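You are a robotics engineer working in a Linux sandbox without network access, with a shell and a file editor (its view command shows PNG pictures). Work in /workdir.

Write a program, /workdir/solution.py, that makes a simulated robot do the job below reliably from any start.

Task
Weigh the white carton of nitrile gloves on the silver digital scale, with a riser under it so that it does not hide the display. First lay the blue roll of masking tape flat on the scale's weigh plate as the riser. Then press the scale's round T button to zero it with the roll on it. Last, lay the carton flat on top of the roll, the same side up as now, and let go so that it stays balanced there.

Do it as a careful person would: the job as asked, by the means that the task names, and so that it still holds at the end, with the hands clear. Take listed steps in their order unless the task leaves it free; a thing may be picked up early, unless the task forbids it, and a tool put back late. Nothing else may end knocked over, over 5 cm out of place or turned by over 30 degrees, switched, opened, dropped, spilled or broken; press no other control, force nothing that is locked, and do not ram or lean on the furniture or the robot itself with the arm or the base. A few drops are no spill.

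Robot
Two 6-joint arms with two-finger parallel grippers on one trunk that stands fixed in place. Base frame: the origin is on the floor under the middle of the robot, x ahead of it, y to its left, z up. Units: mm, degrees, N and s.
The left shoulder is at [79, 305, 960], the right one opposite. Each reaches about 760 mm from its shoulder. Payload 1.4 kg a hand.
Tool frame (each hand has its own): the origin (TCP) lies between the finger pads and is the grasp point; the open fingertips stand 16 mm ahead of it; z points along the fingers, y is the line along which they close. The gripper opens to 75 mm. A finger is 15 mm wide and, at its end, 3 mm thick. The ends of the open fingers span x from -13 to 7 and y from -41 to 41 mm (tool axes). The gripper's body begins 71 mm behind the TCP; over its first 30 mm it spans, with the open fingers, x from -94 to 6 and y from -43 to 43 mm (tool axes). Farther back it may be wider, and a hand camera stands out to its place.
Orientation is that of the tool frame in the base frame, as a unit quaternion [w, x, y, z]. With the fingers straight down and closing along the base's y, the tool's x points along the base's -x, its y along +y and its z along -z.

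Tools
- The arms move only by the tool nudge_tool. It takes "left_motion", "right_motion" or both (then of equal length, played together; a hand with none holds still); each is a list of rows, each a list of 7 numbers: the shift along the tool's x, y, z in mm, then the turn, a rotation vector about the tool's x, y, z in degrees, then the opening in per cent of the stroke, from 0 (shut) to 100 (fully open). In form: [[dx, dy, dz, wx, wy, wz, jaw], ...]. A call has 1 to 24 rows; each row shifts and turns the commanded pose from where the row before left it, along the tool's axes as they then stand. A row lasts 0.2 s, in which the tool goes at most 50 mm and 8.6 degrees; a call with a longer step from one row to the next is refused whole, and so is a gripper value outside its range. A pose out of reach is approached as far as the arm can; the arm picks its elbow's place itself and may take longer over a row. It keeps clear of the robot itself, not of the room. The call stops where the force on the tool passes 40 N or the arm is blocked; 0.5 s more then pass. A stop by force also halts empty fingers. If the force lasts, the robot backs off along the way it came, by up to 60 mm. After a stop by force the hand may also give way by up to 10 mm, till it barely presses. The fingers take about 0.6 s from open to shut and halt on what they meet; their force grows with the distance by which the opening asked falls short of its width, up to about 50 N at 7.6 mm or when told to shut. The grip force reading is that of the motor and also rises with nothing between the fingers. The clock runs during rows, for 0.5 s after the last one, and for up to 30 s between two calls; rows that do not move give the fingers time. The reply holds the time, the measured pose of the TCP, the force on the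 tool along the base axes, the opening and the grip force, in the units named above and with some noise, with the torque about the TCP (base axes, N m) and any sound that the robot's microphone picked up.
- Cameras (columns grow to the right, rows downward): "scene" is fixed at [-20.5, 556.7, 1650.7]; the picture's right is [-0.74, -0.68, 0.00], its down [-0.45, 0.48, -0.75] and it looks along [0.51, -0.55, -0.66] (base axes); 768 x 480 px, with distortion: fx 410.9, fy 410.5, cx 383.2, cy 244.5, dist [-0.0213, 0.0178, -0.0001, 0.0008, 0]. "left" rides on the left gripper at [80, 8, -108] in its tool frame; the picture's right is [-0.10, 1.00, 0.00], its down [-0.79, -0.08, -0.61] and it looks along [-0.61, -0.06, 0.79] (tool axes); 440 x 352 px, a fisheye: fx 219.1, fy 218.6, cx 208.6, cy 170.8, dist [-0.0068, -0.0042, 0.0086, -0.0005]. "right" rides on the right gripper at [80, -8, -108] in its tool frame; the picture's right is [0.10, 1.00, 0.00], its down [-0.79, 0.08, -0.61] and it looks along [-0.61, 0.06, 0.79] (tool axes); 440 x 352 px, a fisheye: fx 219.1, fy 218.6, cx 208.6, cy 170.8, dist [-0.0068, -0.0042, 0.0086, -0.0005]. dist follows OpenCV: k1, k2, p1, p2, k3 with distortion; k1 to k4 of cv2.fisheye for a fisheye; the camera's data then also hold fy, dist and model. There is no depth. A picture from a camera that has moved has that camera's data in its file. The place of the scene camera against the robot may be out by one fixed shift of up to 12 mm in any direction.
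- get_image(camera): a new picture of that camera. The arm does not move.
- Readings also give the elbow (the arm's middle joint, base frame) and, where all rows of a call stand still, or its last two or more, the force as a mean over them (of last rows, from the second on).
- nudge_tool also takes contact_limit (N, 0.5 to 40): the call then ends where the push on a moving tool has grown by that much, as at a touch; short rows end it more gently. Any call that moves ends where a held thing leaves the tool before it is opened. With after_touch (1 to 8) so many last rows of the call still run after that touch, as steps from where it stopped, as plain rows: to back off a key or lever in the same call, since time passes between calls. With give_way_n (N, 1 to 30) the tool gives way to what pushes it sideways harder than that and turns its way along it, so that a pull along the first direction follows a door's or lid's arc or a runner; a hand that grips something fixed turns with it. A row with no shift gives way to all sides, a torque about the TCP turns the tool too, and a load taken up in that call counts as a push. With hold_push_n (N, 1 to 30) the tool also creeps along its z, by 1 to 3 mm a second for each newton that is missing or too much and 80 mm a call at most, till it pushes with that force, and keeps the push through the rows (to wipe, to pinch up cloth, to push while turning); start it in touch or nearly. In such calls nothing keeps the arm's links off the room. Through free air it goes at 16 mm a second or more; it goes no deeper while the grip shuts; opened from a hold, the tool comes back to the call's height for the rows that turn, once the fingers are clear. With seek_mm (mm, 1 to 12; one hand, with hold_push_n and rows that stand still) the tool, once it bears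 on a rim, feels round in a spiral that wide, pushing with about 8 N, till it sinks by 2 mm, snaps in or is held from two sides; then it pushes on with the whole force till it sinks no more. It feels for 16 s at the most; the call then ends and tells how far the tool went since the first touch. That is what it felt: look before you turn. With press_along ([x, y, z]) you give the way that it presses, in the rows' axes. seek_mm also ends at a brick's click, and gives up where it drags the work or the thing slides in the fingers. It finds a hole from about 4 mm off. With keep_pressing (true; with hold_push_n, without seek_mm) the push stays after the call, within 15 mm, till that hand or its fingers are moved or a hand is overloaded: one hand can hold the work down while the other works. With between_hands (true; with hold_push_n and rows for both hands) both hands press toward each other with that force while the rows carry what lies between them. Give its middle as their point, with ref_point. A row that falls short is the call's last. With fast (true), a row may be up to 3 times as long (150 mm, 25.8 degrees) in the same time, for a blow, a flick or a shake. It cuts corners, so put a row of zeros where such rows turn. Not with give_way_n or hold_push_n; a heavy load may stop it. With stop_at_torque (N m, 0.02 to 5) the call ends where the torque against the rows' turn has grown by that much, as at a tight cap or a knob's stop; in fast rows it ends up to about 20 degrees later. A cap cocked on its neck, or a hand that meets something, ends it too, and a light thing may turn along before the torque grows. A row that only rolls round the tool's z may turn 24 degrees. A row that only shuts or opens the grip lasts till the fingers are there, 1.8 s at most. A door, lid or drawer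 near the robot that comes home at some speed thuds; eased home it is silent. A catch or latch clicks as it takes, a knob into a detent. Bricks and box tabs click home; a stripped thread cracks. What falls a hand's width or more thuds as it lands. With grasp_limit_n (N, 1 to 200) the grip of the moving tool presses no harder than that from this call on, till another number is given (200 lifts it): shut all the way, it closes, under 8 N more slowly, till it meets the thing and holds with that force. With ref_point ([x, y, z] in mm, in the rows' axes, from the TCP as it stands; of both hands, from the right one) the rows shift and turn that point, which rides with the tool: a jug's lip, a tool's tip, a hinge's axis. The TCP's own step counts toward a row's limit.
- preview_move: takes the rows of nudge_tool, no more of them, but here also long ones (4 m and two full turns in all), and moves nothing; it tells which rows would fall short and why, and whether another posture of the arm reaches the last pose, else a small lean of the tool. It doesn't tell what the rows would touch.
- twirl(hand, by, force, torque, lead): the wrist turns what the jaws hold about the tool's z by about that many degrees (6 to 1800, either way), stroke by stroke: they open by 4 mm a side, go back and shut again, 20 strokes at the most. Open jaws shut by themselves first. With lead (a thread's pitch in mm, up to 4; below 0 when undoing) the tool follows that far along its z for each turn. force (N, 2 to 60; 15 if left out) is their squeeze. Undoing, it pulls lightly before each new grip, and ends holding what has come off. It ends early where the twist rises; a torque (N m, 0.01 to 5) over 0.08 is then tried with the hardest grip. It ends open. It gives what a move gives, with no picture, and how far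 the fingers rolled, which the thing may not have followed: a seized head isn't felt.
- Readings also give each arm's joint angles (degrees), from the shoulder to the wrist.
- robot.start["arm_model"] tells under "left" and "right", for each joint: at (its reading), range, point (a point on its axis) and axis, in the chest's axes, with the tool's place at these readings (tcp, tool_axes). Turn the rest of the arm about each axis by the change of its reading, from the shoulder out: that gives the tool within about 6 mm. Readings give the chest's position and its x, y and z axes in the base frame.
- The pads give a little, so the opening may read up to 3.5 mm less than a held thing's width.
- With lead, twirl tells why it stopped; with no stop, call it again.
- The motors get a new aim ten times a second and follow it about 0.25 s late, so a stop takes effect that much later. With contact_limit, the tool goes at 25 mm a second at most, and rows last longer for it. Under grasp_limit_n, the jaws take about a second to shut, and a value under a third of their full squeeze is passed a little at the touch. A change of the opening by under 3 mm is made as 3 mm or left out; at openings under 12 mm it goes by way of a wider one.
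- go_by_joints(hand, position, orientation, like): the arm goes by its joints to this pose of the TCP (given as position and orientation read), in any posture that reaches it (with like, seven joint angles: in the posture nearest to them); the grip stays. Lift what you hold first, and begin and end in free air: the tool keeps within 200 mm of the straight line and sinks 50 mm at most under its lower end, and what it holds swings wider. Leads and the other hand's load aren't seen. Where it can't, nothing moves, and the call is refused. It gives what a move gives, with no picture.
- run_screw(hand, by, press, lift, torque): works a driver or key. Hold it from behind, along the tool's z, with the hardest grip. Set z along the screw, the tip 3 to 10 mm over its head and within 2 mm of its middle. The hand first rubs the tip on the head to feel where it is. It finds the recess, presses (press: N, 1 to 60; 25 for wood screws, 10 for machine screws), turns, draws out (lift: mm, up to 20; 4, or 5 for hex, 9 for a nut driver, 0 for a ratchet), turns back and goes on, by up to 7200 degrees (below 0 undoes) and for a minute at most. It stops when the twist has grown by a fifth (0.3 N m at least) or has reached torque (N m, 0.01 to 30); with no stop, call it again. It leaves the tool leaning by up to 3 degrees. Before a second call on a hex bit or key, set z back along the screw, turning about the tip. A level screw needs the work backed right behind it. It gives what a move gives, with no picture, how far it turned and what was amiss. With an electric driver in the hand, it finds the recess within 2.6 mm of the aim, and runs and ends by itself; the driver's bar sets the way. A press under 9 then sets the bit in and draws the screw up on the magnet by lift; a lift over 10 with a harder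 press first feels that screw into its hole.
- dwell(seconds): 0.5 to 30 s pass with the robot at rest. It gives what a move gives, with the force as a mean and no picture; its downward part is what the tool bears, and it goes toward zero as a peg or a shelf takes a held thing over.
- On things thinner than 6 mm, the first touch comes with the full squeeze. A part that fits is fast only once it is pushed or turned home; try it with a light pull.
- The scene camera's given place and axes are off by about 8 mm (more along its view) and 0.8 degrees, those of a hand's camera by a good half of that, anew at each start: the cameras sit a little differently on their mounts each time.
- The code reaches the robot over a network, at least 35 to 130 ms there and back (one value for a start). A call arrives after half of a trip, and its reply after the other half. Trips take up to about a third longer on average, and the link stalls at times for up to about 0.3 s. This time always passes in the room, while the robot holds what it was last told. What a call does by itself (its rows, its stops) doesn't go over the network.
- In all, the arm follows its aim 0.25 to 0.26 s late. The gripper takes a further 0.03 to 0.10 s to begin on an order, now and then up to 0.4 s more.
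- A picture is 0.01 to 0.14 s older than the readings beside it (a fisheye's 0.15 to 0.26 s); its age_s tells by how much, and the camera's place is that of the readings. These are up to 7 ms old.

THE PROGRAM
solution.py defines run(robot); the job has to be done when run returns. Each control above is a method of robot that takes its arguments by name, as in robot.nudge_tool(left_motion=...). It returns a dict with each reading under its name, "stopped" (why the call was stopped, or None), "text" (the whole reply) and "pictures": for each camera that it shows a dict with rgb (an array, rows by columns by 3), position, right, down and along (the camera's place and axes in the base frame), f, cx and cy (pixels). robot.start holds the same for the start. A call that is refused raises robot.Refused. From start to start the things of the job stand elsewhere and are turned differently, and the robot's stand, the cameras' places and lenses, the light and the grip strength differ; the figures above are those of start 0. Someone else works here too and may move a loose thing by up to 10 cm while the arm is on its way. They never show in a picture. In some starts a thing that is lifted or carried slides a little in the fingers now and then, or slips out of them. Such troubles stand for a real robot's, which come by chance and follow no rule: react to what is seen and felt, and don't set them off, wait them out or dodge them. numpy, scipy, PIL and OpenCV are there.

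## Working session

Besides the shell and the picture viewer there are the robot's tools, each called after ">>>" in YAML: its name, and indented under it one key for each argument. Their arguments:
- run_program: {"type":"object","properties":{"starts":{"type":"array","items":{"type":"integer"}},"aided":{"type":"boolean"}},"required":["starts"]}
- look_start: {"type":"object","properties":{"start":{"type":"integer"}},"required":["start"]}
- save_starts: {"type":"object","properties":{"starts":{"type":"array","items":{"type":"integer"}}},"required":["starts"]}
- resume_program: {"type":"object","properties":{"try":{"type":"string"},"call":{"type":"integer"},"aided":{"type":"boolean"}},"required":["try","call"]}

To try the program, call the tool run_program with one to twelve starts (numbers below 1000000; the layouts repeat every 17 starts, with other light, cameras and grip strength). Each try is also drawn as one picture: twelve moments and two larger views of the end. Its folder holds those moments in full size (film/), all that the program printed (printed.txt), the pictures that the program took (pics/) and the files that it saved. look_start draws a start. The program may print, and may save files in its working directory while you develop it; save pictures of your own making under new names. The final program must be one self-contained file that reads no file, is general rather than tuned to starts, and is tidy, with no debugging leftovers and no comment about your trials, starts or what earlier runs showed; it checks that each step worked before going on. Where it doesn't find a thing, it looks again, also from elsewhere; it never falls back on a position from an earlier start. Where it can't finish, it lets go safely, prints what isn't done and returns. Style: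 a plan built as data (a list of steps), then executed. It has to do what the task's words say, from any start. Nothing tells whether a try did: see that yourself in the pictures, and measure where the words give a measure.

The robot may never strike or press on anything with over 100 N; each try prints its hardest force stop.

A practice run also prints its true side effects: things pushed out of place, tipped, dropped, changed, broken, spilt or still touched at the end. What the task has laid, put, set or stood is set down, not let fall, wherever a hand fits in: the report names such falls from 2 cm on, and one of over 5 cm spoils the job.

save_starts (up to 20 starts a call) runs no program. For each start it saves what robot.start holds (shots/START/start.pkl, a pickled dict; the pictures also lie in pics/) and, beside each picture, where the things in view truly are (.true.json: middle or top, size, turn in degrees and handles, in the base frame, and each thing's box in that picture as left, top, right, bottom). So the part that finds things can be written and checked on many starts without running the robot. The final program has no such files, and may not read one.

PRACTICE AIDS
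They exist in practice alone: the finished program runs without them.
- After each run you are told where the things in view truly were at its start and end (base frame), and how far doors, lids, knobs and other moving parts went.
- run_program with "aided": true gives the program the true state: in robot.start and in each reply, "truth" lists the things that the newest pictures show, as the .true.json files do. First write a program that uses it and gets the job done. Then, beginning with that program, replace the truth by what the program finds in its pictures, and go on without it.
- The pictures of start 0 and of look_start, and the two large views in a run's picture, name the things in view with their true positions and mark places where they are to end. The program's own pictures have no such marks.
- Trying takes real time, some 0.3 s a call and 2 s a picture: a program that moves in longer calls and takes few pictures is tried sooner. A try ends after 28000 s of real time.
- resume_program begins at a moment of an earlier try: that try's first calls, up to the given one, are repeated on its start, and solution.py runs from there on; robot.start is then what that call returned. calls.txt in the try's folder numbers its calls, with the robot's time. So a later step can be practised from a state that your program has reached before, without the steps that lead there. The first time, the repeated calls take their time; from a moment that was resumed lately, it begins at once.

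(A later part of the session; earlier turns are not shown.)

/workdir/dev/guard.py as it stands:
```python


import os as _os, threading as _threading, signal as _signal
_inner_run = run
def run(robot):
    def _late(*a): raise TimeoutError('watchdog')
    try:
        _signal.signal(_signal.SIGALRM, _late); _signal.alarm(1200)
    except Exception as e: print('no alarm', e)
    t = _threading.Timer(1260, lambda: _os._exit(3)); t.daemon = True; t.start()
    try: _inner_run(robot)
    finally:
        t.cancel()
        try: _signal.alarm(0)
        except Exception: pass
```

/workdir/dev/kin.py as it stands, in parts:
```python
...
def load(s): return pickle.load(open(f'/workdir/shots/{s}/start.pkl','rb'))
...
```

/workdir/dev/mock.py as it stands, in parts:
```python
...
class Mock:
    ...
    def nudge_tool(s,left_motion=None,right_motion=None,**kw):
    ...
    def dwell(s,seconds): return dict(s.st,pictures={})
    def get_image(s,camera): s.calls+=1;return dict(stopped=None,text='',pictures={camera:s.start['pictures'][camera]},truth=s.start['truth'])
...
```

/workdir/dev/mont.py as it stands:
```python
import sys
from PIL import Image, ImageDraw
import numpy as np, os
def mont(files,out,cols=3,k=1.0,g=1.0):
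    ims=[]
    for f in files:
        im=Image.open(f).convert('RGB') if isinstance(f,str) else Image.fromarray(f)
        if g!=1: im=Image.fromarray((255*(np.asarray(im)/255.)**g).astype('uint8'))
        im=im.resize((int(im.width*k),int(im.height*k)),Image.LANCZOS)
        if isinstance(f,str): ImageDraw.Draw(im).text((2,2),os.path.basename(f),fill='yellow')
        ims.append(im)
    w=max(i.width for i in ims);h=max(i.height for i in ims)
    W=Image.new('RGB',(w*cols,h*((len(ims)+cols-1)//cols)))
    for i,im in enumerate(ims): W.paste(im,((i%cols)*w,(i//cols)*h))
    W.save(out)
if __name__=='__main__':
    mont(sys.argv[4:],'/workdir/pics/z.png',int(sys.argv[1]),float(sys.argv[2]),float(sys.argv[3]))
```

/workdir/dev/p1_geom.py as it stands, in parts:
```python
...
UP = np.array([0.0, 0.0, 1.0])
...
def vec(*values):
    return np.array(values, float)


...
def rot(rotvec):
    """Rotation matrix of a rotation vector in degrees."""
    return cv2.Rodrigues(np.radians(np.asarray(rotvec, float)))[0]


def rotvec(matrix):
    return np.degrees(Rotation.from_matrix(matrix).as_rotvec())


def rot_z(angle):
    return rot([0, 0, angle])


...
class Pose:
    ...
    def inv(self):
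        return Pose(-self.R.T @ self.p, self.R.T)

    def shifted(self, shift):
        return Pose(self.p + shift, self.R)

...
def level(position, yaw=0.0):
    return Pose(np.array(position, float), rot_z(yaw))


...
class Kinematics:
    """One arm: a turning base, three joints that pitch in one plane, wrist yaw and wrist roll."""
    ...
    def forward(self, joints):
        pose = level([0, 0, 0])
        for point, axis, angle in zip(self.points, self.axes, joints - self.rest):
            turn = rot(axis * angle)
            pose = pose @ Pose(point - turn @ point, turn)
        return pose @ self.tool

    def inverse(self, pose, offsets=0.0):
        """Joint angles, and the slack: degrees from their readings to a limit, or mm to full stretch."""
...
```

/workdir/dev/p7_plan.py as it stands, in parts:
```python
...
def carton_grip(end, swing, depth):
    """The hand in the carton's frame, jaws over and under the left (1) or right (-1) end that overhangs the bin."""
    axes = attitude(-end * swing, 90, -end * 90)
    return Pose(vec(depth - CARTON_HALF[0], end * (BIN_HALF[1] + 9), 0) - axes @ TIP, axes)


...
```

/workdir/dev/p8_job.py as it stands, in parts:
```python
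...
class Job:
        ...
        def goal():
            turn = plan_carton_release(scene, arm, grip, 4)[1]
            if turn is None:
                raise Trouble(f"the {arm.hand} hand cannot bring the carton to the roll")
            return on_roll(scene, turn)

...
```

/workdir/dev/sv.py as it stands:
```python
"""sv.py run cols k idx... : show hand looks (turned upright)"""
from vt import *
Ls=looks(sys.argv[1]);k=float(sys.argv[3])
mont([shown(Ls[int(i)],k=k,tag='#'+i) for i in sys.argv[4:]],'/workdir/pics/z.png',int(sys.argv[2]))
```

View /workdir/pics/z.png

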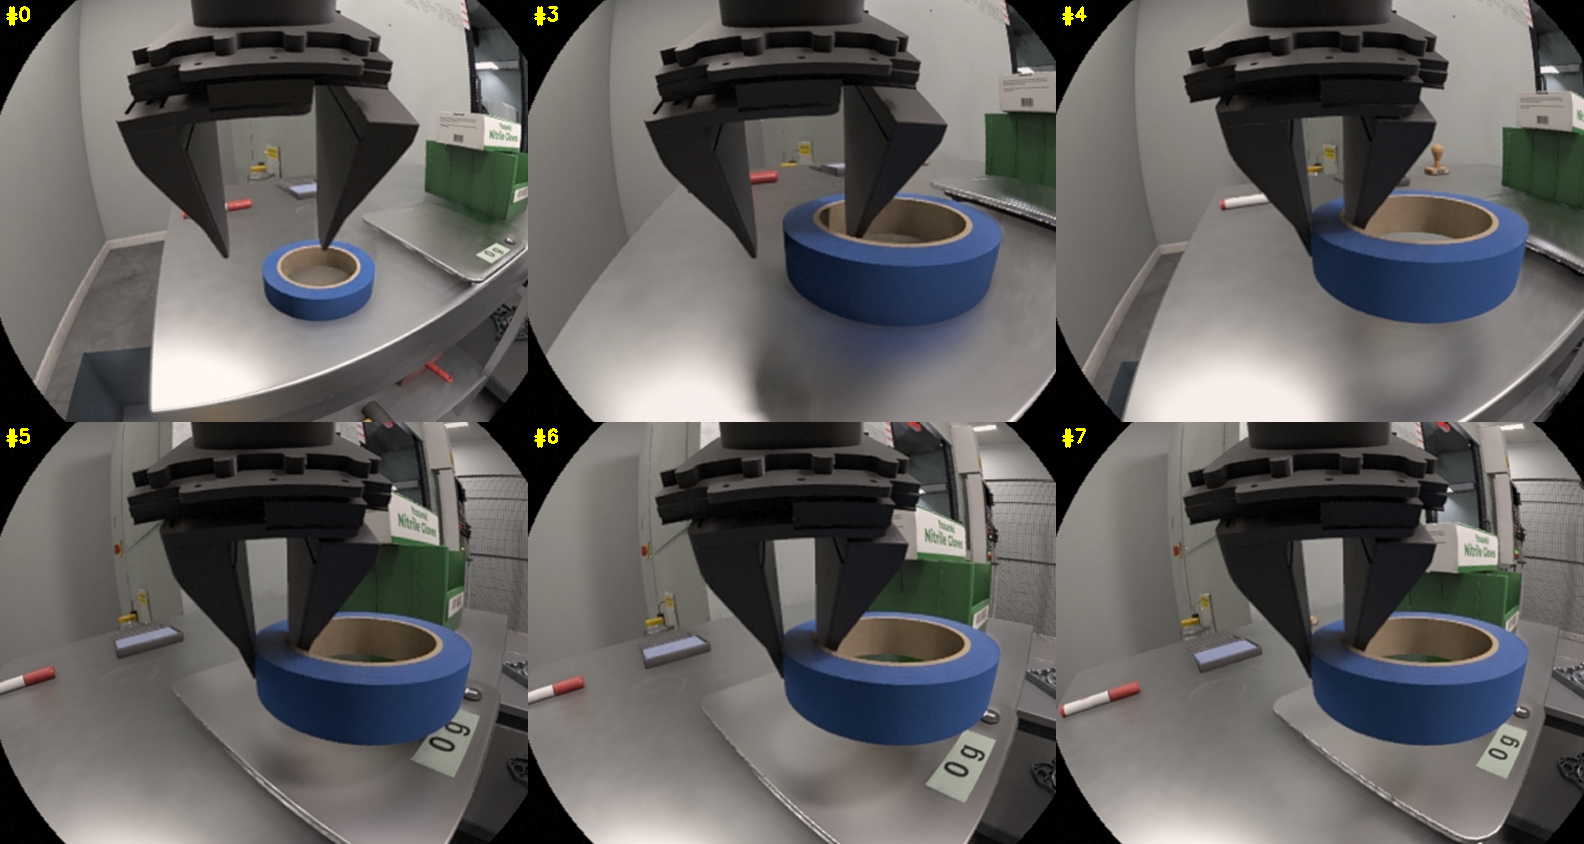

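```bash
cd /workdir; grep -n "'left_position'" runs/011_start1/printed.txt | cut -c1-900
python3 - <<'EOF'
import pickle
s=pickle.load(open('/workdir/shots/1/start.pkl','rb'));print(s['arm_model']['left'])
EOF
```

```text
23:['stopped', 'text', 't', 'left_position', 'left_orientation', 'left_contact_force', 'left_mean force', 'left_wrist_torque', 'left_gripper_width', 'left_finger_force', 'left_joint angles', 'left_elbow', 'right_position', 'right_orientation', 'right_contact_force', 'right_mean force', 'right_wrist_torque', 'right_gripper_width', 'right_finger_force', 'right_joint angles', 'right_elbow', "left joints allow a turn about the tool's z of", 'chest position', 'chest axes', 'pictures', 'arm_model']
{'at': [-15.18, 6.48, 0.0, 118.64, 53.88, 90.33, -16.03], 'range': [[-148.0, 173.0], [-88.0, 118.0], [0.0, 0.0], [2.0, 175.0], [-88.0, 88.0], [2.0, 178.0], [-118.0, 118.0]], 'point': [[60.0, 300.0, -40.9], [79.3, 305.3, 0.0], [79.3, 305.3, 0.0], [108.1, 313.1, 262.3], [334.8, 374.6, 170.4], [374.2, 385.3, 97.1], [336.6, 375.3, 61.1]], 'axis': [[0.0, 0.0, -1.0], [-0.2618, 0.9651, 0.0], [0.0, 0.0, 0.0], [-0.2618, 0.9651, 0.0], [-0.2618, 0.9651, 0.0], [0.965, 0.2618, 0.0175], [-0.0154, -0.0101, 0.9998]], 'slides': [False, False, False, False, False, False, False], 'tcp': [294.6, 377.3, -70.5], 'tool_axes': [[-0.9998, 0.0148, -0.0152], [0.0147, 0.9998, 0.0104], [0.0154, 0.0101, -0.9998]]}
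```

```bash
cd /workdir/dev; cat > xlib.py <<'EOF'

import pickle
def TRACE(*a): pass
STIFF = vec(80, 80, 80, 10, 10, 10); DB = vec(0.3, 0.55, 0.6, 0.45, 0.35, 0.5)
class X:
    def __init__(s, robot, hand="left", jaw=0):
        s.robot, s.hand, s.r, s.jaw = robot, hand, robot.start, jaw
        s.K = Kinematics(robot.start, hand); s.aim = s.pose(); s.log = []; s.lag = np.zeros(6); s.com = vec(0, 0, 0); s.W = 0
    def pose(s):
        w, x, y, z = s.r[s.hand + "_orientation"]; return Pose(vec(*s.r[s.hand + "_position"]), Rotation.from_quat([x, y, z, w]).as_matrix())
    def q(s): return s.K.inverse(s.pose())[0]
    def cmd(s): return s.K.inverse(s.aim)[0]
    def give(s, q):
        z = s.K.forward(q)(s.com)[2]
        slope = np.array([s.K.forward(q + .1 * e)(s.com)[2] - z for e in np.eye(6)]) / np.radians(.1) / 1000
        return np.degrees(slope / STIFF)
    def play(s, qs, tag, **kw):
        rows = []; q0 = s.q(); c0 = s.cmd(); t0 = s.r["t"]
        for q in qs:
            step = s.aim.inv() @ s.K.forward(q); s.aim = s.aim @ step; turn = rotvec(step.R)
            parts = math.ceil(max(np.linalg.norm(step.p) / 48, np.linalg.norm(turn) / 8.4, 1e-9))
            rows += [[*map(float, rot(-turn * i / parts) @ step.p / parts), *map(float, turn / parts), s.jaw] for i in range(parts)]
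        for i in range(0, len(rows), 24):
            s.r = s.robot.nudge_tool(**{s.hand + "_motion": rows[i:i + 24]}, **kw)
            if s.r["stopped"] or any("reach" in k for k in s.r): break
        s.log.append(dict(tag=tag, q0=q0, c0=c0, qs=np.array(qs), q=s.q(), c=s.cmd(), stopped=s.r["stopped"], F=s.r[s.hand + "_contact_force"], W=s.W, give=s.give(s.q()), lag=s.lag.copy()))
        if s.r["stopped"] or any("reach" in k for k in s.r): print("STOP", s.r["stopped"], [k for k in s.r if "reach" in k]); s.aim = s.pose()
        s.info = f"{tag} n{len(rows)} dt{s.r['t'] - t0:.1f} res {(s.log[-1]['c'] - s.q()).round(2).tolist()} F {np.round(s.r[s.hand + '_contact_force']).tolist()} w {s.r[s.hand + '_gripper_width']}"
    def go(s, goal, n, tag, W=None, ff=1.0, ease=True, quiet=False):
        start = s.pose(); turn = rotvec(goal.R @ start.R.T); W0 = s.W; s.W = W0 if W is None else W
        shares = 0.5 - 0.5 * np.cos(np.linspace(0, math.pi, n + 1)[1:]) if ease else np.linspace(0, 1, n + 1)[1:]
        resting = s.q(); qs = []
        for sh in shares:
            q = s.K.inverse(Pose(start.p + sh * (goal.p - start.p), rot(sh * turn) @ start.R))[0]
            turning = np.abs(q - resting) > .1
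            s.lag = np.where(turning, np.sign(q - resting) * DB * ff, s.lag); resting = np.where(turning, q, resting)
            qs.append(resting + s.lag + s.give(q) * (W0 + sh * (s.W - W0)))
        s.play(qs + qs[-1:], tag); s.log[-1]["goal"] = s.K.inverse(goal)[0]
        P = s.pose()
        if not quiet: print(s.info, "err", (P.p - goal.p).round(1).tolist(), rotvec(P.R @ goal.R.T).round(1).tolist())
    def weigh(s):
        g = s.give(s.q()); return float(g @ (s.cmd() - s.q() - s.lag) / (g @ g))
EOF
cat > x2.py <<'EOF'

def run(robot):
    x = X(robot); P0 = x.pose()
    x.com = (level([0,0,0]) @ carton_grip(1, 25, 75)).inv().p
    print("com", x.com, "give", x.give(x.q()).round(2))
    x.go(P0.shifted(20 * UP), 10, "lift", W=4); print("W", x.weigh())
    for i in range(4):
        x.go(P0.shifted(30 * UP), 4, "adj", W=x.weigh()); print("W", x.weigh())
    robot.get_image(camera="left"); robot.get_image(camera="scene"); robot.get_image(camera="right")
    x.go(P0.shifted(50 * UP), 5, "up"); print("W", x.weigh())
    x.go(P0.shifted(vec(-40, 60, 50)), 8, "side"); print("W", x.weigh())
    x.go(P0.shifted(vec(0, 0, 50)), 8, "back"); print("W", x.weigh())
    x.go(P0.shifted(vec(0, 0, 40)), 4, "down"); print("W", x.weigh())
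    x.go(P0.shifted(vec(0, 0, 45)), 3, "up5"); print("W", x.weigh())
    x.go(P0.shifted(vec(0, 0, 35)), 12, "slowdown"); print("W", x.weigh())
    x.go(P0.shifted(vec(0, 0, 45)), 20, "slowup"); print("W", x.weigh())
    x.go(P0.shifted(vec(0, 0, 35)), 20, "slowdown noff", ff=0); print("W", x.weigh())
    x.go(P0.shifted(vec(0, 0, 45)), 20, "slowup noff", ff=0); print("W", x.weigh())
    pickle.dump(x.log, open("xlog.pkl", "wb"))
EOF
cat p1_geom.py p2_view.py p6_arm.py p7_plan.py xlib.py x2.py guard.py > ../solution.py
```

```text
(no output)
```

>>> resume_program:
  try: "010_start1"
  call: 81

```text
start 1: the program ran to its end; ended at 142 s after 17 calls; force stops 0; side effects: glove box is still touched; picture: runs/012_start1/film.png
truly, at the start (base frame, mm): masking tape middle [487.0, 403.0, 952.0], turned -7.0 degrees; digital scale pan top [588.0, 123.0, 958.0], turned -90.0 degrees; digital scale tare button middle [484.0, 68.0, 959.0], slid to -0.0 (shut 0.0, open 2.0); box of nitrile gloves middle [590.0, -170.0, 1098.0], turned -90.0 degrees; bolt middle [502.0, -203.0, 953.0], turned 75.0 degrees; bolt middle [516.0, -203.0, 958.0], turned 82.0 degrees; bolt middle [529.0, -203.0, 953.0], turned 95.0 degrees; bolt middle [537.0, -199.0, 961.0], turned 78.0 degrees; bolt middle [562.0, -202.0, 953.0], turned 66.0 degrees; bolt middle [497.0, -138.0, 953.0], turned -109.0 degrees; bolt middle [572.0, -205.0, 958.0], turned 86.0 degrees; bolt middle [516.0, -141.0, 960.0], turned -96.0 degrees; bolt middle [528.0, -137.0, 953.0], turned -94.0 degrees; bolt middle [538.0, -138.0, 960.0], turned -97.0 degrees; raw timing cover middle [228.0, -684.0, 735.0], turned -93.0 degrees; bolt middle [560.0, -137.0, 953.0], turned -70.0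 degrees
truly, at the end (base frame, mm): masking tape middle [589.0, 122.0, 970.0], turned -39.0 degrees; digital scale pan top [588.0, 123.0, 958.0], turned -90.0 degrees; digital scale tare button middle [484.0, 68.0, 959.0], slid to -0.0 (shut 0.0, open 2.0); box of nitrile gloves middle [602.0, -157.0, 1097.0], turned -88.0 degrees; bolt middle [601.0, -159.0, 959.0], turned -109.0 degrees; bolt middle [577.0, -157.0, 956.0], turned -87.0 degrees; bolt middle [590.0, -158.0, 953.0], turned -102.0 degrees; parts bin middle [593.0, -190.0, 1002.0], turned -88.0 degrees; bolt middle [624.0, -156.0, 953.0], turned -85.0 degrees; bolt middle [540.0, -161.0, 960.0], turned -96.0 degrees; bolt middle [562.0, -158.0, 953.0], turned -69.0 degrees; bolt middle [649.0, -156.0, 953.0], turned -108.0 degrees; bolt middle [530.0, -160.0, 953.0], turned -93.0 degrees; bolt middle [680.0, -154.0, 953.0], turned -92.0 degrees; bolt middle [512.0, -162.0, 953.0], turned -88.0 degrees; bolt middle [542.0, -219.0, 960.0], turned 80.0 degrees
truly, parts that move: digital scale tare button slides from 0 (shut) to 2 (open) mm: -0 at the start, -0 to -0 on the way, -0 at the end
mmanded pose is now the measured one []
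lift n11 dt3.3 res [-0.0, -3.76, -1.86, -7.51, 0.31, 3.28] F [0.0, 1.0, -0.0] w 64.1 err [2.9, -3.0, -14.6] [1.2, 1.3, -0.2]
W 0.0704419347088378
adj n6 dt1.8 res [-0.03, -2.19, -1.01, 0.19, 0.4, 0.53] F [3.0, -2.0, -5.0] w 64.1 err [3.5, -3.0, -21.3] [1.2, 1.7, -0.1]
W 0.3527908568074108
adj n5 dt1.5 res [-0.03, -1.85, -1.02, -2.13, 0.11, 0.92] F [2.0, -2.0, -4.0] w 64.1 err [2.7, -1.8, -19.9] [1.6, 2.0, 0.2]
W 0.9893727106347269
adj n5 dt1.6 res [-0.05, -2.19, -1.11, -3.37, -0.61, 1.45] F [1.0, -1.0, -4.0] w 64.1 err [2.8, -2.1, -19.2] [1.7, 2.0, 0.2]
W 1.6653633912028103
adj n5 dt1.6 res [0.04, -2.38, -1.4, -4.67, -0.47, 2.06] F [4.0, -2.0, -5.0] w 64.1 err [2.6, -1.7, -18.1] [1.7, 1.9, 0.2]
W 2.3832885513725386
STOP stopped in row 6 (left hand): the arm was blocked; the commanded pose is now the measured one []
up n6 dt2.4 res [-0.02, -2.75, -1.98, -5.63, -0.45, 2.23] F [0.0, -0.0, -1.0] w 64.1 err [3.3, -2.4, -34.8] [3.6, 4.0, 0.1]
W -0.022610814204372227
side n9 dt2.3 res [-0.35, -2.66, -1.07, -6.86, -0.61, 2.58] F [5.0, -4.0, -4.0] w 64.1 err [3.0, -1.4, -37.5] [4.0, 4.7, 0.2]
W 3.5842090705729404
back n9 dt2.4 res [1.11, -0.72, -2.54, -6.94, -1.51, 3.28] F [-6.0, 7.0, -6.0] w 64.1 err [8.4, 12.1, -36.0] [5.1, 4.6, 2.7]
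W 4.0056329335349155
STOP stopped in row 5 (left hand): the arm was blocked; the commanded pose is now the measured one []
down n5 dt2.1 res [1.18, -1.58, -1.14, -7.92, -2.27, 4.24] F [-1.0, 0.0, -0.0] w 64.1 err [8.2, 13.5, -31.2] [5.7, 3.9, 2.8]
W -0.29136664883874697
up5 n5 dt1.5 res [1.1, -1.61, -2.51, -7.36, -2.17, 4.16] F [-4.0, 6.0, -7.0] w 64.1 err [7.8, 12.3, -32.1] [5.5, 3.8, 2.7]
W 3.927869064223849
slowdown n13 dt3.2 res [1.02, -0.43, -0.96, -7.08, -2.23, 3.82] F [-1.0, 4.0, -1.0] w 64.1 err [7.3, 11.9, -25.6] [4.7, 3.2, 2.7]
W 3.700493555767776
STOP stopped in row 21 (left hand): the arm was blocked; the commanded pose is now the measured one []
slowup n21 dt5.3 res [1.1, -1.83, -2.33, -7.7, -2.28, 4.69] F [-1.0, 1.0, -1.0] w 64.1 err [9.0, 12.8, -35.5] [6.3, 4.0, 2.9]
W -0.4061943958536988
STOP stopped in row 21 (left hand): the arm was blocked; the commanded pose is now the measured one []
slowdown noff n21 dt5.3 res [0.84, -1.02, -1.13, -7.4, -1.95, 4.33] F [-0.0, -1.0, -0.0] w 64.1 err [8.6, 13.0, -27.0] [5.9, 3.3, 2.9]
W 0.0
slowup noff n21 dt4.8 res [0.73, -1.35, -2.24, -5.83, -1.77, 3.71] F [-4.0, 5.0, -5.0] w 64.1 err [8.1, 11.6, -33.9] [5.3, 3.4, 2.7]
W 3.5401378413846754
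```

```bash
cd /workdir/dev; head -5 ../runs/012_start1/printed.txt | cut -c1-200; cat > y1.py <<'EOF'
from vt import *
K=Kinematics(load(1),'left')
for L in pickle.load(open(glob.glob(f'/workdir/runs/{sys.argv[1]}*/xlog.pkl')[0],'rb')):
    c0,q0,c,q=(K.forward(L[k]) for k in('c0','q0','c','q'))
    g=lambda a,b:'%5.1fmm %4.1fdeg'%(np.linalg.norm(a.p-b.p),np.linalg.norm(rotvec(a.R@b.R.T)))
    print('%-14s'%L['tag'],'gap0',g(c0,q0),'gap',g(c,q),'cmd',g(c,c0),'moved',g(q,q0),(q.p-q0.p).round(),'B' if L['stopped'] else '',L['F'])
EOF
timeout 100 python3 y1.py 012
```

```text
com [ 8.90465098e+01 -6.42070895e-15  3.88116250e+01] give [ 0.   -0.49 -0.39 -1.78  0.02  0.76]
STOP stopped in row 11 (left hand): the arm was blocked; the commanded pose is now the measured one []
lift n11 dt3.3 res [-0.0, -3.76, -1.86, -7.51, 0.31, 3.28] F [0.0, 1.0, -0.0] w 64.1 err [2.9, -3.0, -14.6] [1.2, 1.3, -0.2]
W 0.0704419347088378
adj n6 dt1.8 res [-0.03, -2.19, -1.01, 0.19, 0.4, 0.53] F [3.0, -2.0, -5.0] w 64.1 err [3.5, -3.0, -21.3] [1.2, 1.7, -0.1]
lift           gap0   0.0mm  0.0deg gap  92.2mm 14.5deg cmd  96.8mm 12.7deg moved   6.8mm  1.8deg [ 3. -3.  5.] B [0.3, 1.4, -0.3]
adj            gap0   0.0mm  0.0deg gap  32.6mm  3.3deg cmd  35.8mm  3.0deg moved   3.4mm  0.4deg [1. 0. 3.]  [2.8, -2.2, -4.8]
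adj            gap0  32.6mm  3.3deg gap  39.0mm  5.4deg cmd   8.0mm  1.7deg moved   2.0mm  0.5deg [-1.  1.  1.]  [2.3, -2.0, -3.8]
adj            gap0  39.0mm  5.4deg gap  49.3mm  7.3deg cmd  11.1mm  2.0deg moved   0.8mm  0.1deg [ 0. -0.  1.]  [1.4, -0.8, -3.9]
adj            gap0  49.3mm  7.3deg gap  59.9mm  9.3deg cmd  11.8mm  2.1deg moved   1.2mm  0.1deg [-0.  0.  1.]  [4.1, -2.5, -4.9]
up             gap0  59.9mm  9.3deg gap  73.2mm 11.3deg cmd  16.6mm  0.9deg moved   3.4mm  2.8deg [ 1. -1.  3.] B [0.1, -0.1, -1.3]
side           gap0   0.0mm  0.0deg gap  66.8mm 11.6deg cmd 104.2mm 10.8deg moved  73.2mm  0.8deg [-40.  61.  -3.]  [4.8, -4.0, -4.0]
back           gap0  66.8mm 11.6deg gap  64.1mm 12.1deg cmd  77.9mm  0.8deg moved  65.0mm  2.7deg [ 45. -47.   1.]  [-5.7, 7.2, -6.0]
down           gap0  64.1mm 12.1deg gap  67.0mm 13.2deg cmd   6.3mm  1.2deg moved   5.4mm  0.9deg [-0.  1. -5.] B [-0.6, 0.1, -0.5]
up5            gap0   0.0mm  0.0deg gap  76.1mm 13.9deg cmd  80.3mm 14.2deg moved   4.3mm  0.3deg [-0. -1.  4.]  [-4.3, 6.4, -6.6]
slowdown       gap0  76.1mm 13.9deg gap  49.4mm 10.9deg cmd  31.3mm  2.2deg moved   3.6mm  1.0deg [-0. -0. -3.]  [-1.2, 3.9, -1.0]
slowup         gap0  49.4mm 10.9deg gap  78.9mm 14.6deg cmd  30.6mm  2.1deg moved   1.9mm  1.8deg [2. 1. 0.] B [-1.2, 1.0, -0.8]
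slowdown noff  gap0   0.0mm  0.0deg gap  57.7mm 12.1deg cmd  56.3mm 12.8deg moved   1.6mm  0.8deg [-0.  0. -1.] B [-0.1, -0.7, -0.4]
slowup noff    gap0   0.0mm  0.0deg gap  63.1mm 11.5deg cmd  66.4mm 12.0deg moved   3.4mm  0.7deg [-0. -1.  3.]  [-4.0, 5.4, -5.1]
```

```bash
cd /workdir/dev; ls ../runs/012_start1/pics | tail -6; python3 mont.py 3 1.2 0.8 $(ls ../runs/012_start1/pics/*.png | tail -3)
```

```text
107_left.json
107_left.png
108_scene.json
108_scene.png
109_right.json
109_right.png
```

View /workdir/pics/z.png

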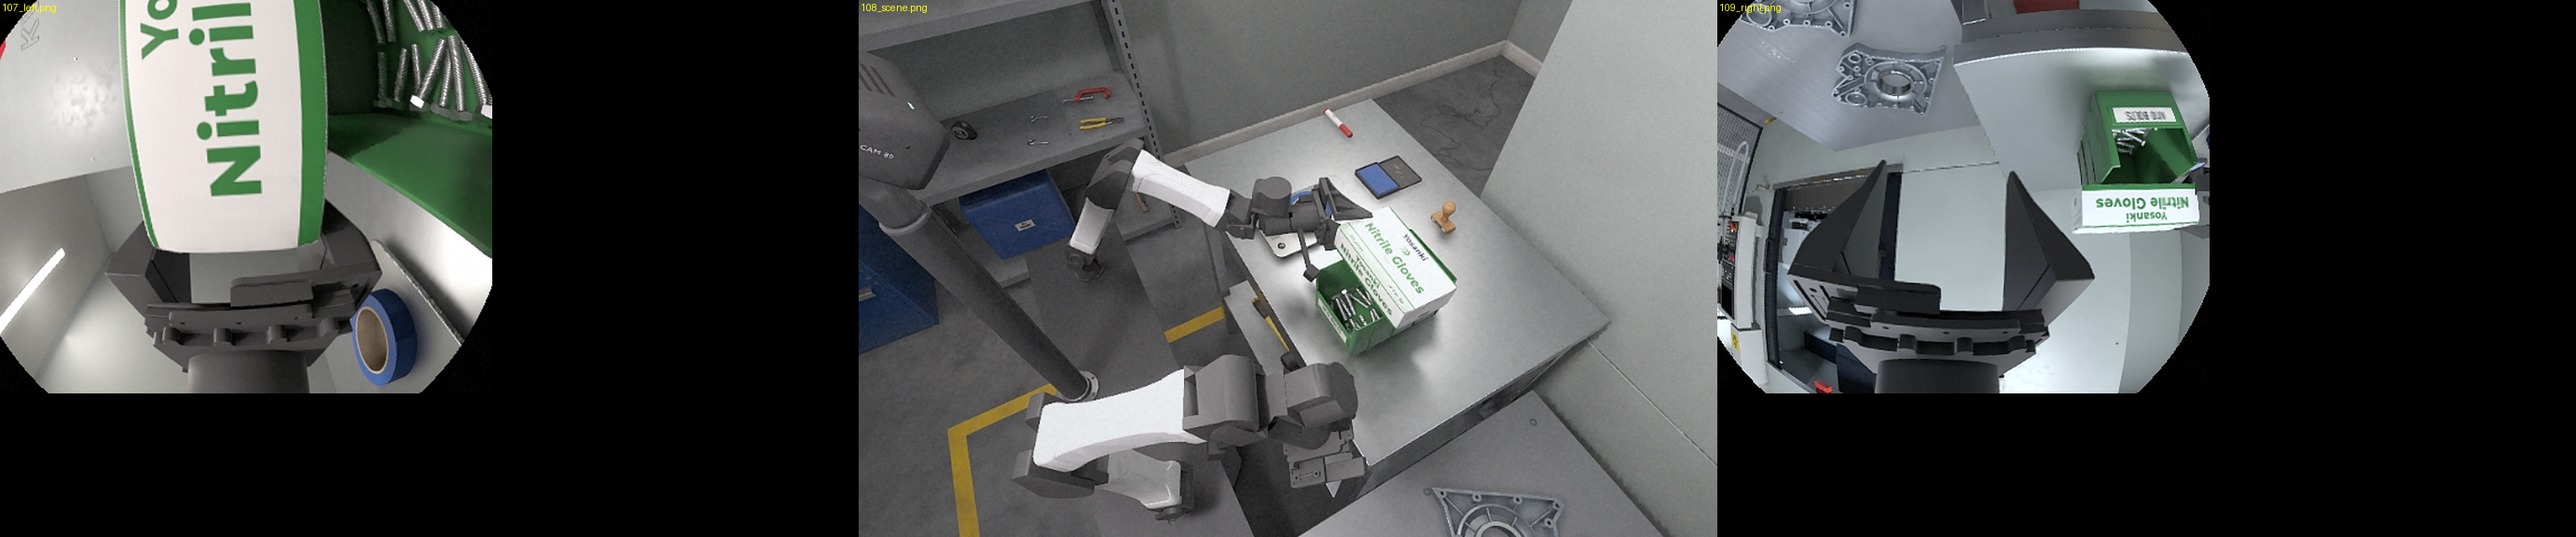

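```bash
cd /workdir/dev; cat > x3.py <<'EOF'

def run(robot):
    x = X(robot); P0 = x.pose()
    x.com = carton_grip(1, 25, 75).inv().p
    def to(P, W, n, tag, still=0):
        q = x.K.inverse(P)[0]; c1 = q + x.give(q) * W; c0 = x.cmd()
        x.play([c0 + (c1 - c0) * (i + 1) / n for i in range(n)] + [c1] * still, tag)
        Q = x.pose(); print(x.info, "z", (Q.p - P0.p).round(1).tolist(), rotvec(Q.R @ P0.R.T).round(1).tolist(), "gap %.0f" % np.linalg.norm(x.aim.p - Q.p), "W %.2f" % x.weigh())
    for W in (2, 4, 5, 6, 7, 8):
        to(P0.shifted(vec(0, 0, 30)), W, 2, "W%d" % W)
        if x.pose().p[2] - P0.p[2] > 32: break
    robot.get_image(camera="left"); robot.get_image(camera="scene"); robot.get_image(camera="right")
    W = x.weigh()
    to(P0.shifted(vec(0, 0, 60)), W, 3, "up")
    r = robot.dwell(seconds=1); print(r["left_contact_force"], r["left_wrist_torque"], r["stopped"], r["left_position"])
    x.r = robot.nudge_tool(left_motion=[[0] * 7] * 6); print("still", x.r["stopped"], x.r["left_position"])
    robot.get_image(camera="left"); robot.get_image(camera="right")
    to(P0.shifted(vec(0, 0, 80)), W, 3, "up+2still", 2)
    to(P0.shifted(vec(0, 0, 81)), W, 3, "tiny")
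    to(P0.shifted(vec(0, 0, 78)), W, 3, "tinydown", 2)
    to(P0.shifted(vec(0, 0, 90)), W, 20, "slow", 3)
    to(P0.shifted(vec(0, 0, 50)), W, 20, "slowdown", 3)
    pickle.dump(x.log, open("xlog.pkl", "wb"))
EOF
cat p1_geom.py p2_view.py p6_arm.py p7_plan.py xlib.py x3.py guard.py > ../solution.py
```

```text
(no output)
```

>>> resume_program:
  try: "010_start1"
  call: 81

```text
start 1: the program ran to its end; ended at 132 s after 18 calls; force stops 0; side effects: glove box is still touched; picture: runs/013_start1/film.png
truly, at the start (base frame, mm): masking tape middle [487.0, 403.0, 952.0], turned -7.0 degrees; digital scale pan top [588.0, 123.0, 958.0], turned -90.0 degrees; digital scale tare button middle [484.0, 68.0, 959.0], slid to -0.0 (shut 0.0, open 2.0); box of nitrile gloves middle [590.0, -170.0, 1098.0], turned -90.0 degrees; bolt middle [502.0, -203.0, 953.0], turned 75.0 degrees; bolt middle [516.0, -203.0, 958.0], turned 82.0 degrees; bolt middle [529.0, -203.0, 953.0], turned 95.0 degrees; bolt middle [537.0, -199.0, 961.0], turned 78.0 degrees; bolt middle [562.0, -202.0, 953.0], turned 66.0 degrees; bolt middle [497.0, -138.0, 953.0], turned -109.0 degrees; bolt middle [572.0, -205.0, 958.0], turned 86.0 degrees; bolt middle [516.0, -141.0, 960.0], turned -96.0 degrees; bolt middle [528.0, -137.0, 953.0], turned -94.0 degrees; bolt middle [538.0, -138.0, 960.0], turned -97.0 degrees; raw timing cover middle [228.0, -684.0, 735.0], turned -93.0 degrees; bolt middle [560.0, -137.0, 953.0], turned -70.0 degrees
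truly, at the end (base frame, mm): masking tape middle [589.0, 122.0, 970.0], turned -39.0 degrees; digital scale pan top [588.0, 123.0, 958.0], turned -90.0 degrees; digital scale tare button middle [484.0, 68.0, 959.0], slid to -0.0 (shut 0.0, open 2.0); box of nitrile gloves middle [591.0, -170.0, 1108.0], turned -90.0 degrees; parts bin middle [590.0, -170.0, 1002.0], turned -90.0 degrees; bolt middle [599.0, -139.0, 959.0], turned -111.0 degrees; bolt middle [575.0, -137.0, 956.0], turned -89.0 degrees; bolt middle [538.0, -139.0, 960.0], turned -97.0 degrees; bolt middle [588.0, -137.0, 953.0], turned -104.0 degrees; bolt middle [622.0, -137.0, 953.0], turned -87.0 degrees; bolt middle [560.0, -137.0, 953.0], turned -70.0 degrees; bolt middle [647.0, -138.0, 953.0], turned -110.0 degrees; bolt middle [515.0, -141.0, 959.0], turned -96.0 degrees; bolt middle [528.0, -137.0, 953.0], turned -95.0 degrees; bolt middle [678.0, -137.0, 953.0], turned -94.0 degrees; bolt middle [497.0, -138.0, 953.0], turned -108.0 degrees
truly, parts that move: digital scale tare button slides from 0 (shut) to 2 (open) mm: -0 at the start, -0 to -0 on the way, -0 at the end
W2 n2 dt1.0 res [0.11, -2.68, -1.63, -2.75, 0.21, 1.35] F [3.0, -1.0, -5.0] w 64.1 z [3.9, -1.9, 8.1] [0.9, 1.4, -0.1] gap 56 W 1.90
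STOP stopped in row 2 (left hand): the arm was blocked; the commanded pose is now the measured one []
W4 n2 dt1.7 res [0.12, -3.78, -2.1, -7.01, 0.21, 3.05] F [-0.0, 1.0, -0.0] w 64.1 z [4.6, -2.2, 6.5] [1.3, 1.8, -0.0] gap 0 W 0.00
STOP stopped in row 4 (left hand): the arm was blocked; the commanded pose is now the measured one []
W5 n4 dt1.8 res [0.08, -3.08, -2.67, -10.83, -0.28, 4.49] F [-1.0, -0.0, -0.0] w 64.1 z [2.3, 0.8, 8.7] [2.6, 2.4, 0.5] gap 0 W 0.00
STOP stopped in row 4 (left hand): the arm was blocked; the commanded pose is now the measured one []
W6 n4 dt1.9 res [0.13, -4.12, -3.16, -11.12, -0.15, 5.24] F [0.0, -0.0, -2.0] w 64.1 z [3.6, 0.1, 8.3] [2.0, 1.7, 0.4] gap 0 W 0.00
STOP stopped in row 4 (left hand): the arm was blocked; the commanded pose is now the measured one []
W7 n4 dt1.8 res [0.47, -0.7, -4.92, -6.36, 0.26, 3.4] F [0.0, -1.0, -2.0] w 64.1 z [-8.5, 12.3, 68.5] [-5.8, -4.9, 0.1] gap 0 W 0.00
up n3 dt1.3 res [0.28, 0.5, -2.02, 0.33, 0.41, 0.13] F [-6.0, 5.0, -10.0] w 64.1 z [-1.0, 3.2, 49.3] [0.8, 0.9, -0.1] gap 11 W 0.02
[-2.1, 2.8, -4.8] [0.37, -0.06, 0.02] None [582.0, -65.0, 1165.2]
still None [582.0, -65.1, 1165.2]
STOP stopped in row 5 (left hand): the arm was blocked; the commanded pose is now the measured one []
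up+2still n5 dt2.2 res [0.39, -0.41, -3.93, -3.59, 0.41, 1.85] F [0.0, -0.0, -1.0] w 64.1 z [1.4, 2.9, 24.7] [6.4, 5.9, -0.1] gap 0 W 0.00
STOP stopped in row 3 (left hand): the arm was blocked; the commanded pose is now the measured one []
tiny n3 dt1.6 res [0.43, -0.66, -2.31, -5.91, -0.11, 2.48] F [1.0, -2.0, -0.0] w 64.1 z [3.5, 3.8, 26.6] [7.6, 6.5, 0.5] gap 0 W 0.00
STOP stopped in row 5 (left hand): the arm was blocked; the commanded pose is now the measured one []
tinydown n5 dt2.1 res [0.3, -0.95, -1.73, -6.02, -0.16, 2.5] F [-1.0, -0.0, -0.0] w 64.1 z [3.8, 2.1, 25.0] [7.5, 6.3, 0.4] gap 0 W 0.00
slow n23 dt5.1 res [0.15, -1.0, -2.48, -5.72, -0.41, 2.77] F [-4.0, 3.0, -5.0] w 64.1 z [3.4, 1.1, 31.0] [8.1, 6.6, 0.5] gap 59 W 3.33
slowdown n23 dt5.2 res [-0.14, 0.05, -1.55, -3.85, -0.89, 2.34] F [1.0, 0.0, -1.0] w 64.1 z [2.8, 0.4, 18.9] [5.7, 3.7, 0.5] gap 31 W 2.22
```

```bash
cd /workdir/dev; ls ../runs/013_start1/pics | tail -10; python3 mont.py 2 1.5 0.8 $(ls ../runs/013_start1/pics/*.png | tail -5 | grep -v scene); tail -20 ../runs/013_start1/calls.txt
```

```text
107_left.json
107_left.png
108_scene.json
108_scene.png
109_right.json
109_right.png
113_left.json
113_left.png
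114_right.json
114_right.png
80 101.0 s get_image
81 102.8 s nudge_tool
82 103.8 s nudge_tool
83 105.5 s nudge_tool
84 107.3 s nudge_tool
85 109.2 s nudge_tool
86 111.0 s nudge_tool
87 111.0 s get_image
88 111.1 s get_image
89 111.2 s get_image
90 112.3 s nudge_tool
91 113.9 s dwell
92 115.6 s nudge_tool
93 115.7 s get_image
94 115.7 s get_image
95 117.8 s nudge_tool
96 119.4 s nudge_tool
97 121.5 s nudge_tool
98 126.6 s nudge_tool
99 131.8 s nudge_tool
```

View /workdir/pics/z.png

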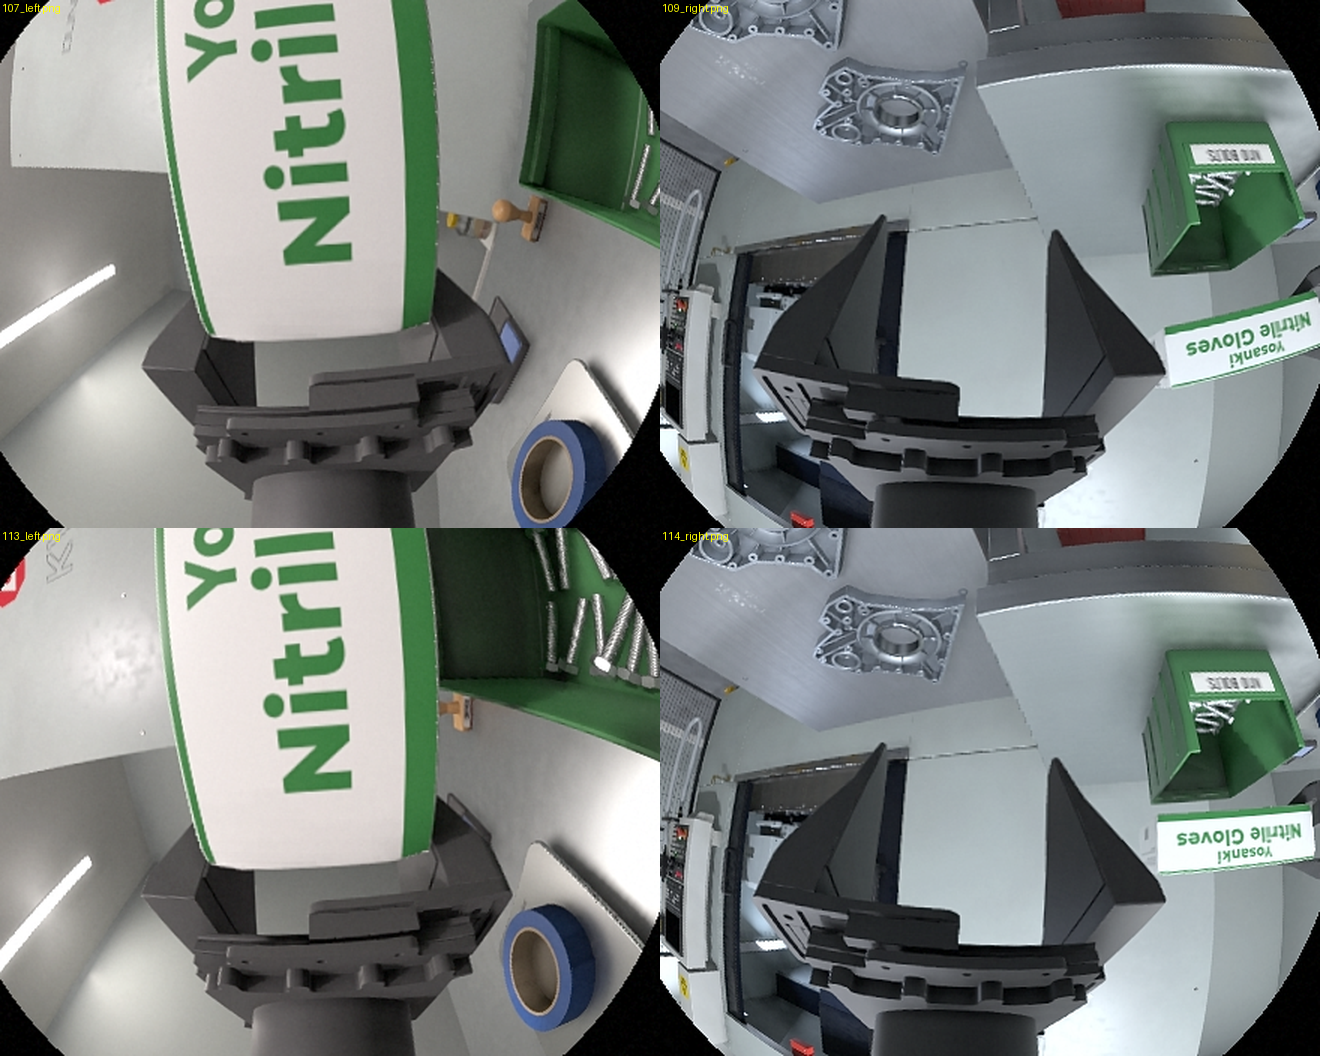

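```bash
cd /workdir/dev; cat > x4.py <<'EOF'

def run(robot):
    x = X(robot); P0 = x.pose(); q0 = x.q()
    def gap(): Q = x.pose(); return "gap %.0f mm %.1f deg" % (np.linalg.norm(x.aim.p - Q.p), np.linalg.norm(rotvec(x.aim.R @ Q.R.T)))
    def twist(a, tag, **kw):
        aim = Pose(x.aim.p, x.aim.R @ rot_z(-a))
        try: x.play([x.K.inverse(aim)[0]], tag, **kw)
        except robot.Refused as e: print(tag, "refused", e); return True
        Q = x.pose()
        print(tag, "gap %.0f mm %.1f deg" % (np.linalg.norm(aim.p - Q.p), np.linalg.norm(rotvec(aim.R @ Q.R.T))), x.log[-1]["stopped"], x.info[-60:])
        return x.log[-1]["stopped"]
    for i in range(14):
        if twist(7 if i == 0 else 1, "t%d" % i): break
    for kw in (dict(fast=True), dict(contact_limit=40), dict(give_way_n=30), dict(stop_at_torque=5), dict(ref_point=[0, 0, 1])):
        if not twist(16, str(kw), **kw): twist(-16, "back")
    aim = Pose(x.pose().p, x.pose().R @ rot_z(-16)); q = Rotation.from_matrix(aim.R).as_quat()
    try:
        r = robot.go_by_joints(hand="left", position=list(map(float, aim.p)), orientation=[float(q[3]), *map(float, q[:3])])
        print(r["text"][:700]); print(r["stopped"])
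    except robot.Refused as e: print("refused", e)
EOF
cat p1_geom.py p2_view.py p6_arm.py p7_plan.py xlib.py x4.py guard.py > ../solution.py
```

```text
(no output)
```

>>> resume_program:
  try: "010_start1"
  call: 81

```text
start 1: the program ran to its end; ended at 124 s after 25 calls; force stops 0; side effects: glove box is still touched; picture: runs/014_start1/film.png
truly, at the start (base frame, mm): masking tape middle [487.0, 403.0, 952.0], turned -7.0 degrees; digital scale pan top [588.0, 123.0, 958.0], turned -90.0 degrees; digital scale tare button middle [484.0, 68.0, 959.0], slid to -0.0 (shut 0.0, open 2.0); box of nitrile gloves middle [590.0, -170.0, 1098.0], turned -90.0 degrees; bolt middle [502.0, -203.0, 953.0], turned 75.0 degrees; bolt middle [516.0, -203.0, 958.0], turned 82.0 degrees; bolt middle [529.0, -203.0, 953.0], turned 95.0 degrees; bolt middle [537.0, -199.0, 961.0], turned 78.0 degrees; bolt middle [562.0, -202.0, 953.0], turned 66.0 degrees; bolt middle [497.0, -138.0, 953.0], turned -109.0 degrees; bolt middle [572.0, -205.0, 958.0], turned 86.0 degrees; bolt middle [516.0, -141.0, 960.0], turned -96.0 degrees; bolt middle [528.0, -137.0, 953.0], turned -94.0 degrees; bolt middle [538.0, -138.0, 960.0], turned -97.0 degrees; raw timing cover middle [228.0, -684.0, 735.0], turned -93.0 degrees; bolt middle [560.0, -137.0, 953.0], turned -70.0 degrees
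truly, at the end (base frame, mm): masking tape middle [589.0, 122.0, 970.0], turned -39.0 degrees; digital scale pan top [588.0, 123.0, 958.0], turned -90.0 degrees; digital scale tare button middle [484.0, 68.0, 959.0], slid to -0.0 (shut 0.0, open 2.0); box of nitrile gloves middle [602.0, -159.0, 1129.0], turned -88.0 degrees; bolt middle [599.0, -140.0, 959.0], turned -112.0 degrees; parts bin middle [590.0, -170.0, 1002.0], turned -90.0 degrees; bolt middle [575.0, -137.0, 956.0], turned -89.0 degrees; bolt middle [588.0, -137.0, 953.0], turned -104.0 degrees; bolt middle [622.0, -137.0, 953.0], turned -87.0 degrees; bolt middle [538.0, -139.0, 960.0], turned -97.0 degrees; bolt middle [560.0, -137.0, 953.0], turned -71.0 degrees; bolt middle [647.0, -138.0, 953.0], turned -110.0 degrees; bolt middle [528.0, -137.0, 953.0], turned -95.0 degrees; bolt middle [515.0, -141.0, 959.0], turned -96.0 degrees; bolt middle [678.0, -137.0, 953.0], turned -94.0 degrees; bolt middle [497.0, -138.0, 953.0], turned -108.0 degrees
truly, parts that move: digital scale tare button slides from 0 (shut) to 2 (open) mm: -0 at the start, -0 to -0 on the way, -0 at the end
2 deg None .1, 0.12, 0.59, -1.55, -0.5, 2.73] F [-2.0, 1.0, 2.0] w 64.1
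t6 gap 4 mm 3.4 deg None 08, 0.16, 0.63, -1.71, -0.66, 2.93] F [0.0, 1.0, 2.0] w 64.1
t7 gap 4 mm 3.1 deg None 22, 0.04, 0.39, -1.02, -0.45, 2.8] F [-1.0, 1.0, 0.0] w 64.1
t8 gap 5 mm 3.1 deg None 21, 0.1, 0.39, -1.23, -0.49, 2.73] F [-1.0, 0.0, 2.0] w 64.1
t9 gap 5 mm 3.1 deg None 2, 0.16, 0.46, -1.55, -0.59, 2.49] F [-1.0, 0.0, 1.0] w 64.1
t10 gap 5 mm 2.9 deg None 22, 0.12, 0.42, -1.43, -0.7, 2.33] F [-1.0, 1.0, 0.0] w 64.1
t11 gap 5 mm 3.3 deg None 24, 0.11, 0.4, -1.37, -0.74, 2.71] F [-2.0, 0.0, 2.0] w 64.1
t12 gap 6 mm 2.9 deg None 3, 0.06, 0.38, -1.33, -0.67, 2.28] F [-1.0, 2.0, 2.0] w 64.1
t13 gap 6 mm 3.1 deg None .32, 0.14, 0.4, -1.49, -0.69, 2.5] F [-1.0, 1.0, 1.0] w 64.1
STOP None ['left hand out of reach, approached as far as the arm can']
{'fast': True} gap 9 mm 12.3 deg None .91, 0.5, 0.4, -1.38, -0.52, 12.03] F [1.0, 2.0, 1.0] w 64.1
back gap 6 mm 2.3 deg None  -0.92, -0.17, 2.74, 0.52, -0.91] F [-1.0, 2.0, -0.0] w 64.1
{'contact_limit': 40} gap 0 mm 0.3 deg None 01, -0.05, -0.06, 0.24, 0.1, 0.28] F [-1.0, 2.0, 1.0] w 64.1
back gap 6 mm 2.6 deg None  -0.87, -0.38, 3.03, 0.68, -1.15] F [1.0, -1.0, -0.0] w 64.1
{'give_way_n': 30} gap 0 mm 0.2 deg None .01, -0.03, -0.18, 0.38, 0.1, 0.08] F [0.0, 1.0, 2.0] w 64.1
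back gap 6 mm 2.6 deg None , -0.83, -0.49, 3.17, 0.65, -1.06] F [2.0, 0.0, -0.0] w 64.1
{'stop_at_torque': 5} gap 1 mm 0.3 deg None 0.02, 0.07, -0.32, 0.46, 0.23, 0.2] F [1.0, 0.0, 2.0] w 64.1
back gap 6 mm 2.6 deg None  -0.78, -0.56, 3.09, 0.59, -1.22] F [1.0, -2.0, -0.0] w 64.1
{'ref_point': [0, 0, 1]} gap 1 mm 0.3 deg None -0.06, 0.0, -0.3, 0.54, 0.07, 0.29] F [0.0, 1.0, 2.0] w 64.1
back gap 6 mm 2.6 deg None 5, -0.8, -0.55, 3.21, 0.74, -0.94] F [1.0, 0.0, -0.0] w 64.1
t: 123.7
left_position: [589.0, -63.1, 1109.5]
left_orientation: [-0.306, 0.523, -0.448, 0.657]
left_contact_force: [-0.5, 0.9, 1.8]
left_wrist_torque: [0.37, -0.18, 0.0]
left_gripper_width: 64.1
left_finger_force: 54.9
left_joint angles: [36.3, 33.9, 0.0, 93.3, -40.2, 110.7, 113.4]
left_elbow: [194.9, 201.0, 1179.1]
right_position: [301.1, -397.7, 1135.4]
right_orientation: [0.306, 0.185, 0.932, -0.056]
right_contact_force: [0.2, -0.7, -0.1]
right_wrist_torque: [-0.01, 0.03, 0.01]
right_gripper_width: 75.0
right_finger_force: 0.1
right_joint angles: [-22.4, -16.5, 0.0, 86.0, 74.2, 89.5, 0.2]
right_elbow: [9.0, -279.0, 1213.1]
chest position: [0.0, 0.0, 960.0]
chest axes: [[1.0, 0.0, 0.0], [
None
```

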